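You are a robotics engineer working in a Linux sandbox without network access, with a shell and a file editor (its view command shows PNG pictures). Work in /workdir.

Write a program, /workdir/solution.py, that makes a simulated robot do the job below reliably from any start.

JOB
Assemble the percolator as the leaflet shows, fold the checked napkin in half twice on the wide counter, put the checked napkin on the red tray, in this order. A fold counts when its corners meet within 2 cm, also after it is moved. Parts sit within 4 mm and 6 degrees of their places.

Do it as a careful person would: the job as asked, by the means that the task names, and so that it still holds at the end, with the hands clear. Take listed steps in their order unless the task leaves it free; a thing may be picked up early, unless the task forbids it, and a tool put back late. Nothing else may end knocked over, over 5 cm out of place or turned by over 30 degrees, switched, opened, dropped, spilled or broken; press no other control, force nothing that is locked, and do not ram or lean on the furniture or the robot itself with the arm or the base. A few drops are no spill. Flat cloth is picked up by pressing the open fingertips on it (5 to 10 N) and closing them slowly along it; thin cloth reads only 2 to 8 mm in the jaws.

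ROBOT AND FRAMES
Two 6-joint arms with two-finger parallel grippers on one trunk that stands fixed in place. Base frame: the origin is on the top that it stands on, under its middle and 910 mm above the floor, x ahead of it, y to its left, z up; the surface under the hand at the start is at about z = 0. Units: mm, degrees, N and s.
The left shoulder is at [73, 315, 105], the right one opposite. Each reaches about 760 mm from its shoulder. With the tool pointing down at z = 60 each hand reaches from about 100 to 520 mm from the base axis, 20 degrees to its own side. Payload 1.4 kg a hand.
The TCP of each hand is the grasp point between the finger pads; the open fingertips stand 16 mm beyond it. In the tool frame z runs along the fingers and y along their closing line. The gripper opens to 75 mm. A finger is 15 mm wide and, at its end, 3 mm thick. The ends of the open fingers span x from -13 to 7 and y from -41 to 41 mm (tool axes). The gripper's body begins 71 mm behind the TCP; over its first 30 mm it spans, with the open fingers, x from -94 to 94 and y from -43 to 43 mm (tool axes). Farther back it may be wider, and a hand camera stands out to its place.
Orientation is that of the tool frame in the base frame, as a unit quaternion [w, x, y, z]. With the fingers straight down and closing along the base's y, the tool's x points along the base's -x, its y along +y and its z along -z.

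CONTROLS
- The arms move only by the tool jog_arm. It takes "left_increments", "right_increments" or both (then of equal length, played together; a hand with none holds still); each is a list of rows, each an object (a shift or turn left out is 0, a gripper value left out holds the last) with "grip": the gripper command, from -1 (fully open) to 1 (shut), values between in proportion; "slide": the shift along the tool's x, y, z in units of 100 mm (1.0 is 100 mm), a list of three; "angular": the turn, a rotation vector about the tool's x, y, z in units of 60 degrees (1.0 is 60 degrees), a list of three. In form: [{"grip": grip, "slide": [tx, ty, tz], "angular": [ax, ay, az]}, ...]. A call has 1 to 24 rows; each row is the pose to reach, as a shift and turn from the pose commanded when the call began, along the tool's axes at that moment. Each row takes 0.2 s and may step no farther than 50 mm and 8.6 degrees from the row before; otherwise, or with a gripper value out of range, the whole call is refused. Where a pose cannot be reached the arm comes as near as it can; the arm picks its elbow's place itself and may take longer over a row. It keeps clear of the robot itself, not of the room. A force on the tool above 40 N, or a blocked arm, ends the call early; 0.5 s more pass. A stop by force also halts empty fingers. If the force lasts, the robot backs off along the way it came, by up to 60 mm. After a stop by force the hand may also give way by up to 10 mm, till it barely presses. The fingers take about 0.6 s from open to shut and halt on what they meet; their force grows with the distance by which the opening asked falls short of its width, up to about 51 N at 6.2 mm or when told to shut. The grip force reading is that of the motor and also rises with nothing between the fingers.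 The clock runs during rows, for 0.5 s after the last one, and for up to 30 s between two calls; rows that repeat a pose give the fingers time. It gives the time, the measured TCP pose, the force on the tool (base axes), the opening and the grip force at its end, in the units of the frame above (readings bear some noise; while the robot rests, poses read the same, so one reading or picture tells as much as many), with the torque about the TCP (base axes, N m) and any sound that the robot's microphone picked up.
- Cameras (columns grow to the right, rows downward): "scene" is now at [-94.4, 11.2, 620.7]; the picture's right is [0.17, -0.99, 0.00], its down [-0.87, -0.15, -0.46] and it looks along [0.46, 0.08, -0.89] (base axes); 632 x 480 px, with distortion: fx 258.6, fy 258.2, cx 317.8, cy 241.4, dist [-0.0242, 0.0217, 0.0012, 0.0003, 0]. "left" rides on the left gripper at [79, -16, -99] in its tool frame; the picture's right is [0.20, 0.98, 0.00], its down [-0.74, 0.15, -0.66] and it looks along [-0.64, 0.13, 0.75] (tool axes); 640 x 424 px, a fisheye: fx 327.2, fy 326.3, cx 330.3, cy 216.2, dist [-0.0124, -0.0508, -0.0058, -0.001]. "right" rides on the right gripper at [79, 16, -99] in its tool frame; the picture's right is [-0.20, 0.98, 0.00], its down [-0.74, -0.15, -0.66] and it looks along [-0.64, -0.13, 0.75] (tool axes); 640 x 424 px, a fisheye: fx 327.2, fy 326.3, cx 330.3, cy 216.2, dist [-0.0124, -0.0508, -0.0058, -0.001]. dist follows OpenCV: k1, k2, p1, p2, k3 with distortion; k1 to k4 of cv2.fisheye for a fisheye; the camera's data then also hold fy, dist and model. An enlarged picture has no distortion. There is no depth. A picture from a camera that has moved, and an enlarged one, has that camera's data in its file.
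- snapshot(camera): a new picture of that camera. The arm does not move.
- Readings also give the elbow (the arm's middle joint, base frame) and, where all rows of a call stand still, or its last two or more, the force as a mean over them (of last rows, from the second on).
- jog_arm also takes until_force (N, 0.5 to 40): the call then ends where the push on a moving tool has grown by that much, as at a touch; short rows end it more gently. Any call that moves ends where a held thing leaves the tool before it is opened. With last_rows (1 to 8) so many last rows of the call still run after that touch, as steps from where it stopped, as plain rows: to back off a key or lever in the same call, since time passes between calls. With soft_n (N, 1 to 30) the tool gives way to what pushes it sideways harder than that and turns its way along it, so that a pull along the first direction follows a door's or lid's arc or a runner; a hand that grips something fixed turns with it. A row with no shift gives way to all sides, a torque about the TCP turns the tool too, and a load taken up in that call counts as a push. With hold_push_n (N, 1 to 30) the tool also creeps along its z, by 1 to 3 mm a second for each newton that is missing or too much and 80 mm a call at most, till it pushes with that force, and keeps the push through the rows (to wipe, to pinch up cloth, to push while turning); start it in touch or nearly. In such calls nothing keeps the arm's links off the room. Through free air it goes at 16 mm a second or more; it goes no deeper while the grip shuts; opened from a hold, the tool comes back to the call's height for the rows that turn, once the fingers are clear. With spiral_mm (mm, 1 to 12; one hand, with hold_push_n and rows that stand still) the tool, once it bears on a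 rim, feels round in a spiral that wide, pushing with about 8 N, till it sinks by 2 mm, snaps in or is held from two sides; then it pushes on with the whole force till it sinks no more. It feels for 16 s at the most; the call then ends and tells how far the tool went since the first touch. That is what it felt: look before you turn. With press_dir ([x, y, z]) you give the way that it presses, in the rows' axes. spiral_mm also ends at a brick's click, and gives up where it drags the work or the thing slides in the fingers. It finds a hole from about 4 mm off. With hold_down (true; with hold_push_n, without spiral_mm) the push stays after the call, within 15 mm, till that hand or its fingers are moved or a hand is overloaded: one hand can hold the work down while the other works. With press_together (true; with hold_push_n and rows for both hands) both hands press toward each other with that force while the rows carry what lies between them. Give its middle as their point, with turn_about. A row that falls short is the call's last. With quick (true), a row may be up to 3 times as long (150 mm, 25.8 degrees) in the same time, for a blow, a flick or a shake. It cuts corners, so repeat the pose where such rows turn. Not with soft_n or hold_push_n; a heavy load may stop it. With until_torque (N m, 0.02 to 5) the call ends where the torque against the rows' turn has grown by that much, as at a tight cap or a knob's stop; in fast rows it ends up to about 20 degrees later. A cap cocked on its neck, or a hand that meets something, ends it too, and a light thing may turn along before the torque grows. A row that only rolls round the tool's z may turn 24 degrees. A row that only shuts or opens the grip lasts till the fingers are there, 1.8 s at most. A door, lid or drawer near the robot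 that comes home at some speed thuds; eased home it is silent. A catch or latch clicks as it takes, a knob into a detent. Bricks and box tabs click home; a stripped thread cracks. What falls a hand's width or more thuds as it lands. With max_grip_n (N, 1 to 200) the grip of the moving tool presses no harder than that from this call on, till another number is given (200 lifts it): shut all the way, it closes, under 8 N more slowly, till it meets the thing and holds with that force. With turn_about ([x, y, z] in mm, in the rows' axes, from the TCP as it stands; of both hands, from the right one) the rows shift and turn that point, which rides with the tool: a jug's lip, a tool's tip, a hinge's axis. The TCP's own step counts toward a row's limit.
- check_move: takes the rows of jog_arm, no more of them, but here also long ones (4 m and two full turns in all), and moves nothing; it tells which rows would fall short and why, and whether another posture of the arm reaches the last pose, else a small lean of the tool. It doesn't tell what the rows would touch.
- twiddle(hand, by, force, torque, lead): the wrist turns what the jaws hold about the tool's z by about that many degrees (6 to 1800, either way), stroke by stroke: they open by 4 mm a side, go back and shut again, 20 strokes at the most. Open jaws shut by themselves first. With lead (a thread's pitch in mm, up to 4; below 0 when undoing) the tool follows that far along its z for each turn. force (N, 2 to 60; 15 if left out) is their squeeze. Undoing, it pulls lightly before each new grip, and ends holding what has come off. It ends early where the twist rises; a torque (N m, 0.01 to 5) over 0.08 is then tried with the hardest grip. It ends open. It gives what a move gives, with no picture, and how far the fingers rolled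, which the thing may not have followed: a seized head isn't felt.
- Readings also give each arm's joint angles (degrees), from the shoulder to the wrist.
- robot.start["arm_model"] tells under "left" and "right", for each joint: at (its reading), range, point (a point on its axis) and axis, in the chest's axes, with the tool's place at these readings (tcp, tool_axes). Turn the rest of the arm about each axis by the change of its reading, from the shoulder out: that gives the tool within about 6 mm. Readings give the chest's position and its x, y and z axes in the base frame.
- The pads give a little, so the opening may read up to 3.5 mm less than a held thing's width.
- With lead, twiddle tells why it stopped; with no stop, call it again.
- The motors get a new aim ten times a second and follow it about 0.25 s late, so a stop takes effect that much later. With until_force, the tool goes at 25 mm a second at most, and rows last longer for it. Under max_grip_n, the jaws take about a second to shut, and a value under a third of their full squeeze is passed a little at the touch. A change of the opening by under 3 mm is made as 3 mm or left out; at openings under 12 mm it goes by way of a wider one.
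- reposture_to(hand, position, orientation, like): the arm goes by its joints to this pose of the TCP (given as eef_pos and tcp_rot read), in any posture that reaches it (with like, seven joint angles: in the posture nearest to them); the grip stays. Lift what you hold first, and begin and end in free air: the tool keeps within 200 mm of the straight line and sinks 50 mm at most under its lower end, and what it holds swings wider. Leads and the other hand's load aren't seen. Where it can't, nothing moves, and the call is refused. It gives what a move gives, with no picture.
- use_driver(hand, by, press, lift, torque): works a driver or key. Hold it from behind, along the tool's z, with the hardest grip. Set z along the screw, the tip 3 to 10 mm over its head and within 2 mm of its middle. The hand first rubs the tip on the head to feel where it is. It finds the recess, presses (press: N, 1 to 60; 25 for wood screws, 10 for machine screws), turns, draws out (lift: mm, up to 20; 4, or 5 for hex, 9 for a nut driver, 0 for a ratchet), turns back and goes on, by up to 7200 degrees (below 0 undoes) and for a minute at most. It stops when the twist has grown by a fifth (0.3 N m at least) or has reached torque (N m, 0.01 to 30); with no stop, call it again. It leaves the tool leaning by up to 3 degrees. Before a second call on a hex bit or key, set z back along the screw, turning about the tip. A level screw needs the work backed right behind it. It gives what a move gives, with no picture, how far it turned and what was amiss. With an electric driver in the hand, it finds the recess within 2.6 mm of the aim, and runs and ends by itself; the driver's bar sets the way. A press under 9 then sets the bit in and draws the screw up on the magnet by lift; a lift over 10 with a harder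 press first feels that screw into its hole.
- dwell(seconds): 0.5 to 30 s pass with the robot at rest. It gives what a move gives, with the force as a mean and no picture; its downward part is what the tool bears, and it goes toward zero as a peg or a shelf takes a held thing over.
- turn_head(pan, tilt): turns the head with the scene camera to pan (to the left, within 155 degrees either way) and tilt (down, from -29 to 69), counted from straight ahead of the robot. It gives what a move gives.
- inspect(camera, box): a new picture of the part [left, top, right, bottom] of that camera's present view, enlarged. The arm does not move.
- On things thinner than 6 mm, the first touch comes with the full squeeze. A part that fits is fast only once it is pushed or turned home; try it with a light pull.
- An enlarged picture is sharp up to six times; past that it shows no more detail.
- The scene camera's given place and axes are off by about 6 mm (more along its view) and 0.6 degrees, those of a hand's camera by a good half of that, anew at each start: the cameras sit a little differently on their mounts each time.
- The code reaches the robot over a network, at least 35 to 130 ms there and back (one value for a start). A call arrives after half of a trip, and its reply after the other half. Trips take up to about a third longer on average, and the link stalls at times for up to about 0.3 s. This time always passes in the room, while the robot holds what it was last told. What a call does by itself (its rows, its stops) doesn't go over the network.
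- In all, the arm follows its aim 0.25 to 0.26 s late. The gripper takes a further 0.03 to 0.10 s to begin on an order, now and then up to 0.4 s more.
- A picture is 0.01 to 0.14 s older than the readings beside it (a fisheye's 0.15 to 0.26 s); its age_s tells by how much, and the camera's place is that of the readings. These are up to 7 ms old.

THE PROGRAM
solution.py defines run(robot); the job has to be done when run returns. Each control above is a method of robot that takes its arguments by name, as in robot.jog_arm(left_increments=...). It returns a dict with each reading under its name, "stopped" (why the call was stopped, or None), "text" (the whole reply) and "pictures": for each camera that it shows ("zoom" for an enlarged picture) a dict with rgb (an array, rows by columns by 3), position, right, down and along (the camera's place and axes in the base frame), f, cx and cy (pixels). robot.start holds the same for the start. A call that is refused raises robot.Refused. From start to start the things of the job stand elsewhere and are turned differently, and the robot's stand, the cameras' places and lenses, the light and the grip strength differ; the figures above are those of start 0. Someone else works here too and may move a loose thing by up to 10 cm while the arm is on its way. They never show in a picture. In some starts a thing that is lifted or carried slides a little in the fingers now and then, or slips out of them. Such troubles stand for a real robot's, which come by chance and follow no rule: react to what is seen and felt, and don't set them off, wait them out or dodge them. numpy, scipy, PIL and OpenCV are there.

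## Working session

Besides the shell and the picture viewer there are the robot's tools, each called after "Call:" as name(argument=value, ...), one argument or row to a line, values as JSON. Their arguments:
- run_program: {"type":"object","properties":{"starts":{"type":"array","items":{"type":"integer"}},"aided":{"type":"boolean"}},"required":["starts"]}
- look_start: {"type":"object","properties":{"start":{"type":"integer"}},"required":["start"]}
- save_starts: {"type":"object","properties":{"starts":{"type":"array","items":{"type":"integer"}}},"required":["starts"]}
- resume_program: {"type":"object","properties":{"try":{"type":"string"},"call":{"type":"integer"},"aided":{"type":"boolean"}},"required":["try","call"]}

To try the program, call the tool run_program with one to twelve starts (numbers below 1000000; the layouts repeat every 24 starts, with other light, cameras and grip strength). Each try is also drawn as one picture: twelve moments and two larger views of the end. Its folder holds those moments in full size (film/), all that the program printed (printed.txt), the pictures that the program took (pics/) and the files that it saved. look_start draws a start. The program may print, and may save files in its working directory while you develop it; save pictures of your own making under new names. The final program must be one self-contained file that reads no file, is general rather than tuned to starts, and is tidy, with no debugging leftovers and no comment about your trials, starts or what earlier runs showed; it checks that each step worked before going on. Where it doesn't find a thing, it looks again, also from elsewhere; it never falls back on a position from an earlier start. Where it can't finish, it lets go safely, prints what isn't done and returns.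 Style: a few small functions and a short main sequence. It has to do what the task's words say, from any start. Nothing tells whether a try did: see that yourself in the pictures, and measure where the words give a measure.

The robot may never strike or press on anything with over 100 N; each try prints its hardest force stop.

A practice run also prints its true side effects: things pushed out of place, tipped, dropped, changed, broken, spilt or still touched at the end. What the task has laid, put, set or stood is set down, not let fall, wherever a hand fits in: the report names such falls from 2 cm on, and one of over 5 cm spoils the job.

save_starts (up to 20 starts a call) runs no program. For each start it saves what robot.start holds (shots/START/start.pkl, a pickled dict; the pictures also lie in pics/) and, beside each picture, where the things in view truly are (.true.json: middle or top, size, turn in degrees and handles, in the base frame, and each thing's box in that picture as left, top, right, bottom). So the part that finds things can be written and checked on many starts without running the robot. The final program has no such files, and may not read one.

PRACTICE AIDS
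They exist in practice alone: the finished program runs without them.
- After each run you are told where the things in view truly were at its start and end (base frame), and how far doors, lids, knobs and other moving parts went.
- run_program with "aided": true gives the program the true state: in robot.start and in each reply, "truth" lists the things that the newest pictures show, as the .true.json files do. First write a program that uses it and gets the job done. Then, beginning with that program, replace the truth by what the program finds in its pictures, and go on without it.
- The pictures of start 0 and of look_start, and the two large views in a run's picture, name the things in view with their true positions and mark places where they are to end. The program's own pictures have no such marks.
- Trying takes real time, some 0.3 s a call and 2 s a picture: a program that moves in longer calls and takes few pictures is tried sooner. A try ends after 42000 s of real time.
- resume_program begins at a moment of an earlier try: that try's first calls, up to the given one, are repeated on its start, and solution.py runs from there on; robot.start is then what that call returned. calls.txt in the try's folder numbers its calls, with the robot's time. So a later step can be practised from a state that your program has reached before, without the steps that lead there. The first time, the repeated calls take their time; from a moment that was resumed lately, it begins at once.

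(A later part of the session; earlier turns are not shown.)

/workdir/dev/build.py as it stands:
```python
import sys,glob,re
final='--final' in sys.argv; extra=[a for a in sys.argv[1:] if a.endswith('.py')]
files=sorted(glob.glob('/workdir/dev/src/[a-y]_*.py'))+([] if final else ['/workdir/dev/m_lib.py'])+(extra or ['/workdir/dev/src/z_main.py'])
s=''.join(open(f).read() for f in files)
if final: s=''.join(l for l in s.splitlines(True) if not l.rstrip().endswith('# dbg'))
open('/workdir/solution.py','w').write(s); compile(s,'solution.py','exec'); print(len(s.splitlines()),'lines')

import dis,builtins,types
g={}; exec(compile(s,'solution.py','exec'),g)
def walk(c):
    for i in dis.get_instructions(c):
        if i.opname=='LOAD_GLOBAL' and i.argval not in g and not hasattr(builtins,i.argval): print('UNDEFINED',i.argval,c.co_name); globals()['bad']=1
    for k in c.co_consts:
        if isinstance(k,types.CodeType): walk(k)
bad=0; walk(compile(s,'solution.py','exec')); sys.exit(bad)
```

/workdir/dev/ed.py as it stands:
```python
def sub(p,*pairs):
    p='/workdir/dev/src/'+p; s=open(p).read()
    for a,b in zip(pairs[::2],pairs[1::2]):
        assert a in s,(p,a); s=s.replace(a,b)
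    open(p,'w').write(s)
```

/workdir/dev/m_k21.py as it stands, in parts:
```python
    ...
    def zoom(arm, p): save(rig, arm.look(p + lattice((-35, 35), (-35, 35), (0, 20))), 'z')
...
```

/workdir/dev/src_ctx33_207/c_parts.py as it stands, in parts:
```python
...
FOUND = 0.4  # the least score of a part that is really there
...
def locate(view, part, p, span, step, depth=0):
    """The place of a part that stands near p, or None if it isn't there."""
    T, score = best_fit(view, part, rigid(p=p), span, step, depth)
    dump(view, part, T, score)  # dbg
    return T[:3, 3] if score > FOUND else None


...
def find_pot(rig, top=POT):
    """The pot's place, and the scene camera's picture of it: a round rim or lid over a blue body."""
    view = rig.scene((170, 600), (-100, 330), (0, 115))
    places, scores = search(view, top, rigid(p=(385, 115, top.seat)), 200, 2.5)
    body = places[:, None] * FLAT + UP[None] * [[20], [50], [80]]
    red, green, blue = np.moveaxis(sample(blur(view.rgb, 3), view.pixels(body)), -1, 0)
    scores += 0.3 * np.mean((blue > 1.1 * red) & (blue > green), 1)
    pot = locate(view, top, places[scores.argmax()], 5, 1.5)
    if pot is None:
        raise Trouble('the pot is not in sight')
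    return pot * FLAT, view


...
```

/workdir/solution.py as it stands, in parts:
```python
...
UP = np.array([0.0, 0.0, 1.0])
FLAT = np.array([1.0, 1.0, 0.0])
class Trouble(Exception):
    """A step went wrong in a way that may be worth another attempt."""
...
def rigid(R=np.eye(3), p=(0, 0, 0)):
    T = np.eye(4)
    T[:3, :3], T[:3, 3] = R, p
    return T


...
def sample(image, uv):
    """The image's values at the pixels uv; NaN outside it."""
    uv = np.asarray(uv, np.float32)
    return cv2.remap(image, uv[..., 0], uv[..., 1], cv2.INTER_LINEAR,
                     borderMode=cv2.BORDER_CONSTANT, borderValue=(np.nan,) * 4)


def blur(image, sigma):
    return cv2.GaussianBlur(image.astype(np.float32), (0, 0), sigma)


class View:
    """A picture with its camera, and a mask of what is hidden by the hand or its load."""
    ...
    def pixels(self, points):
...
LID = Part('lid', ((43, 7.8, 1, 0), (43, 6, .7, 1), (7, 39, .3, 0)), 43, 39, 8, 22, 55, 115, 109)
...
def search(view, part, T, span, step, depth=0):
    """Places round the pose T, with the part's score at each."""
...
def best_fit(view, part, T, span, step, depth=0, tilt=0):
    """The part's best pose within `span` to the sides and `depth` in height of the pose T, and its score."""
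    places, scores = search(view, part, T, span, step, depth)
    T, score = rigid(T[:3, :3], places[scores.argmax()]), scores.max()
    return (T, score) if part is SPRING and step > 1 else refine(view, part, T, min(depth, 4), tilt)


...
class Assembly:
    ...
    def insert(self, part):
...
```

View /workdir/runs/210_start361/film.png

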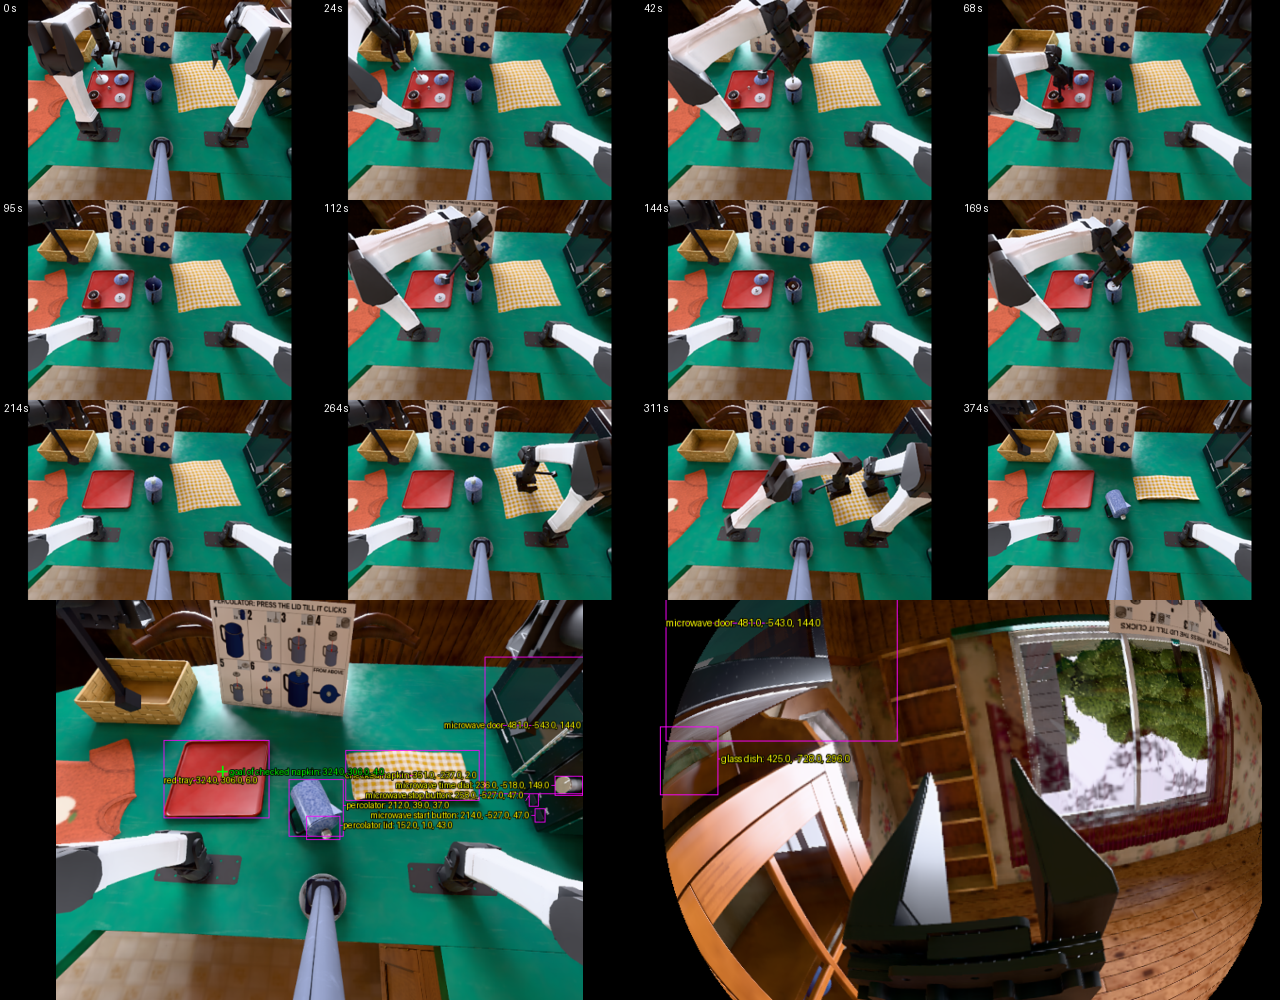

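View /workdir/runs/210_start368/film.png

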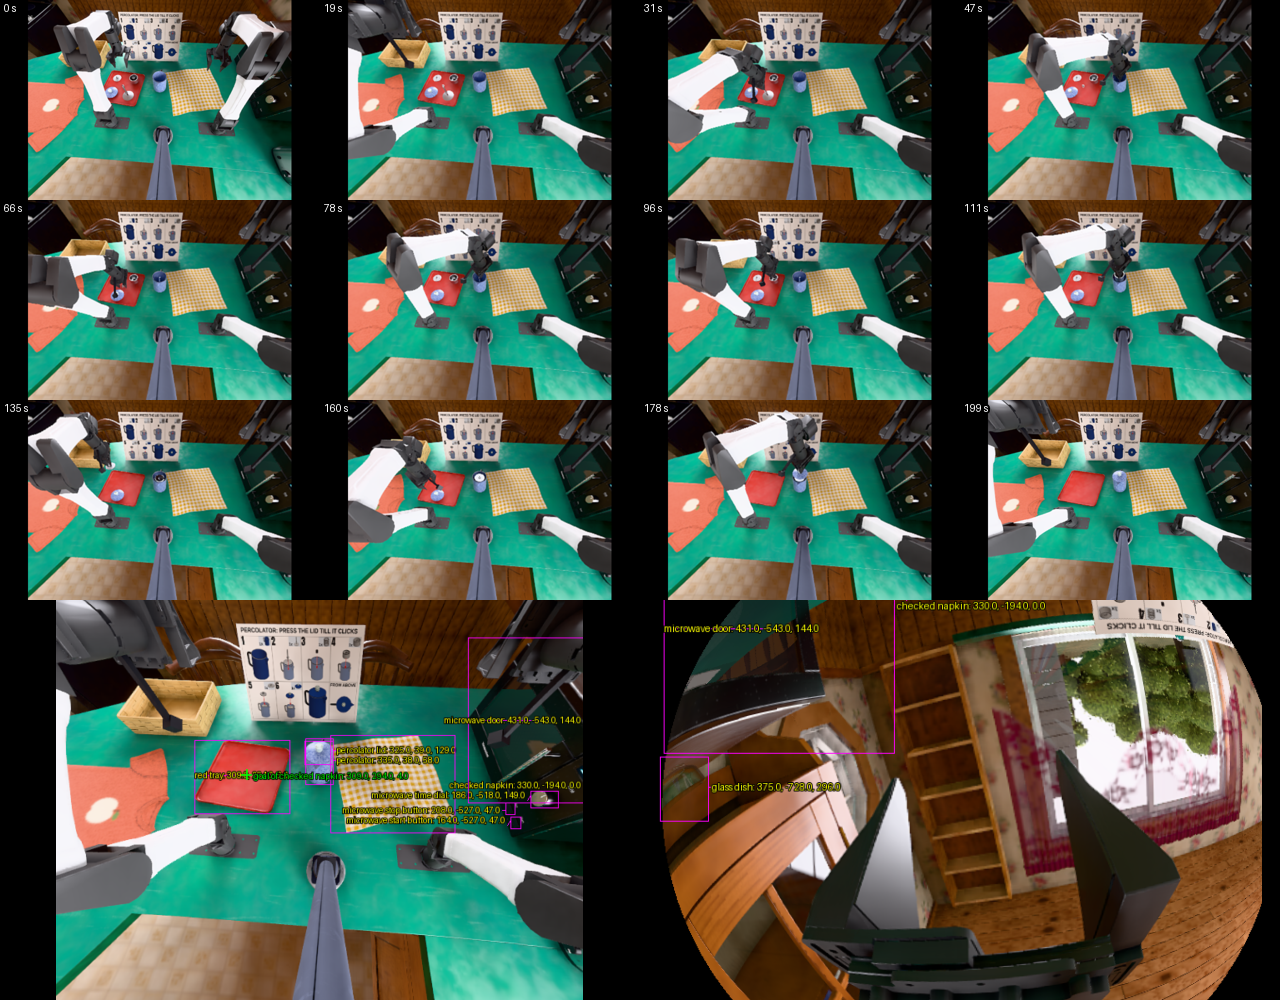

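```bash
cd /workdir && sed -n '/^class View/,/def pixels/p' solution.py | head -30; cat > /tmp/t368.py <<'E'
import sys, json, numpy as np
sys.path.insert(0, '/workdir')
from PIL import Image
import solution as S
from solution import *
def load(p):
    d = json.load(open(p + '.json')); d['rgb'] = np.array(Image.open(p + '.png').convert('RGB')); return View(d)
import glob
fs = sorted(glob.glob('runs/210_start368/pics/*zoom.png'))[-4:] + sorted(glob.glob('runs/210_start361/pics/*zoom.png'))[-2:]
for f in fs:
    view = load(f[:-4]); top = LID
    places, scores = search(view, top, rigid(p=(385, 115, top.seat)), 200, 2.5)
    body = places[:, None] * FLAT + UP[None] * [[20], [50], [80]]
    red, green, blue = np.moveaxis(sample(blur(view.rgb, 3), view.pixels(body)), -1, 0)
    b = np.mean((blue > 1.1 * red) & (blue > green), 1); k = (scores + 0.3 * b).argmax()
    T, s = best_fit(view, top, rigid(p=places[k]), 5, 1.5)
    T2, s2 = best_fit(view, top, rigid(p=(325, 39, 109)), 12, 1.5)
    print(f[-32:], places[k], round(scores[k], 2), b[k], T[:3, 3].round(), round(s, 3), '| true', T2[:3, 3].round(), round(s2, 3))
E
timeout 60 python3 /tmp/t368.py
```

```text
class View:
    """A picture with its camera, and a mask of what is hidden by the hand or its load."""

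    def __init__(self, picture):
        self.rgb = picture['rgb'].astype(np.float32)
        self.hidden = np.zeros(self.rgb.shape[:2], np.uint8)
        self.f = np.array([picture['f'], picture.get('fy', picture['f'])])
        self.centre = np.array([picture['cx'], picture['cy']])
        self.model, self.k = picture.get('model'), picture.get('dist')
        axes = np.array([picture['right'], picture['down'], picture['along']]).T
        self.pose = rigid(Rotation.from_matrix(axes).as_matrix(), picture['position'])

    @property
    def eye(self):
        return self.pose[:3, 3]

    def pixels(self, points):
s/210_start368/pics/198_zoom.png [332.5  40.  109. ] 0.43 1.0 [334.  40. 109.] 0.369 | true [334.  40. 109.] 0.369
s/210_start368/pics/199_zoom.png [332.5  37.5 109. ] 0.45 1.0 [334.  40. 109.] 0.328 | true [334.  40. 109.] 0.328
s/210_start368/pics/200_zoom.png [332.5  40.  109. ] 0.43 1.0 [334.  40. 109.] 0.367 | true [334.  40. 109.] 0.367
s/210_start368/pics/201_zoom.png [332.5  37.5 109. ] 0.47 1.0 [334.  40. 109.] 0.328 | true [334.  40. 109.] 0.328
s/210_start361/pics/328_zoom.png [190.   37.5 109. ] 0.25 1.0 [191.  38. 109.] 0.256 | true [323.  51. 109.] 0.065
s/210_start361/pics/329_zoom.png [582.5 102.5 109. ] 0.27 1.0 [582. 102. 109.] 0.187 | true [331.  42. 109.] 0.039
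```

```bash
cd /workdir && python3 - <<'E'
import sys; sys.path.insert(0,'dev')
from ed import sub
sub('c_parts.py',
"""    pot = locate(view, top, places[scores.argmax()], 5, 1.5)
    if pot is None:
        raise Trouble('the pot is not in sight')
    return pot * FLAT, view""",
"""    T, score = best_fit(view, top, rigid(p=places[scores.argmax()]), 5, 1.5)
    if score <= (0.3 if top is LID else FOUND):  # the lid's edge shows faintly against the pot
        raise Trouble('the pot is not in sight')
    return T[:3, 3] * FLAT, view""")
E
python3 dev/build.py --final && cp solution.py dev/final_211.py && diff dev/final_210.py solution.py; cat > /tmp/t2.py <<'E'
import sys, json, glob, numpy as np
sys.path.insert(0, '/workdir')
from PIL import Image
from solution import *
class Stub:
    def __init__(s, p): s.p = p
    def scene(s, *a):
        d = json.load(open(s.p[:-4] + '.json')); d['rgb'] = np.array(Image.open(s.p).convert('RGB')); return View(d)
for f in sorted(glob.glob('runs/210_start368/pics/*zoom.png'))[-4:] + sorted(glob.glob('runs/210_start361/pics/*zoom.png'))[-4:]:
    try: print(f[5:17], find_pot(Stub(f), LID)[0].round())
    except Trouble as t: print(f[5:17], t)
E
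timeout 60 python3 /tmp/t2.py; for d in runs/210_start36*; do echo $d $(stat -c %y $d/solution.py | cut -c12-19) $(stat -c %y $(ls -tr $d/pics/* | head -1) | cut -c12-19) $(stat -c %y $d/film.png | cut -c12-19); done
```

```text
1655 lines
580,581c580,581
<     pot = locate(view, top, places[scores.argmax()], 5, 1.5)
<     if pot is None:
---
>     T, score = best_fit(view, top, rigid(p=places[scores.argmax()]), 5, 1.5)
>     if score <= (0.3 if top is LID else FOUND):  # the lid's edge shows faintly against the pot
583c583
<     return pot * FLAT, view
---
>     return T[:3, 3] * FLAT, view
210_start368 [334.  40.   0.]
210_start368 [334.  40.   0.]
210_start368 [334.  40.   0.]
210_start368 [334.  40.   0.]
210_start361 the pot is not in sight
210_start361 the pot is not in sight
210_start361 the pot is not in sight
210_start361 the pot is not in sight
runs/210_start360 02:23:05 00:00:00 00:00:00
runs/210_start361 02:23:06 00:00:00 00:00:00
runs/210_start362 02:23:23 00:00:00 00:00:00
runs/210_start363 02:23:06 00:00:00 00:00:00
runs/210_start364 02:23:06 00:00:00 00:00:00
runs/210_start365 02:23:23 00:00:00 00:00:00
runs/210_start366 02:23:25 00:00:00 00:00:00
runs/210_start367 02:23:06 00:00:00 00:00:00
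runs/210_start368 02:23:23 00:00:00 00:00:00
runs/210_start369 02:23:03 00:00:00 00:00:00
```

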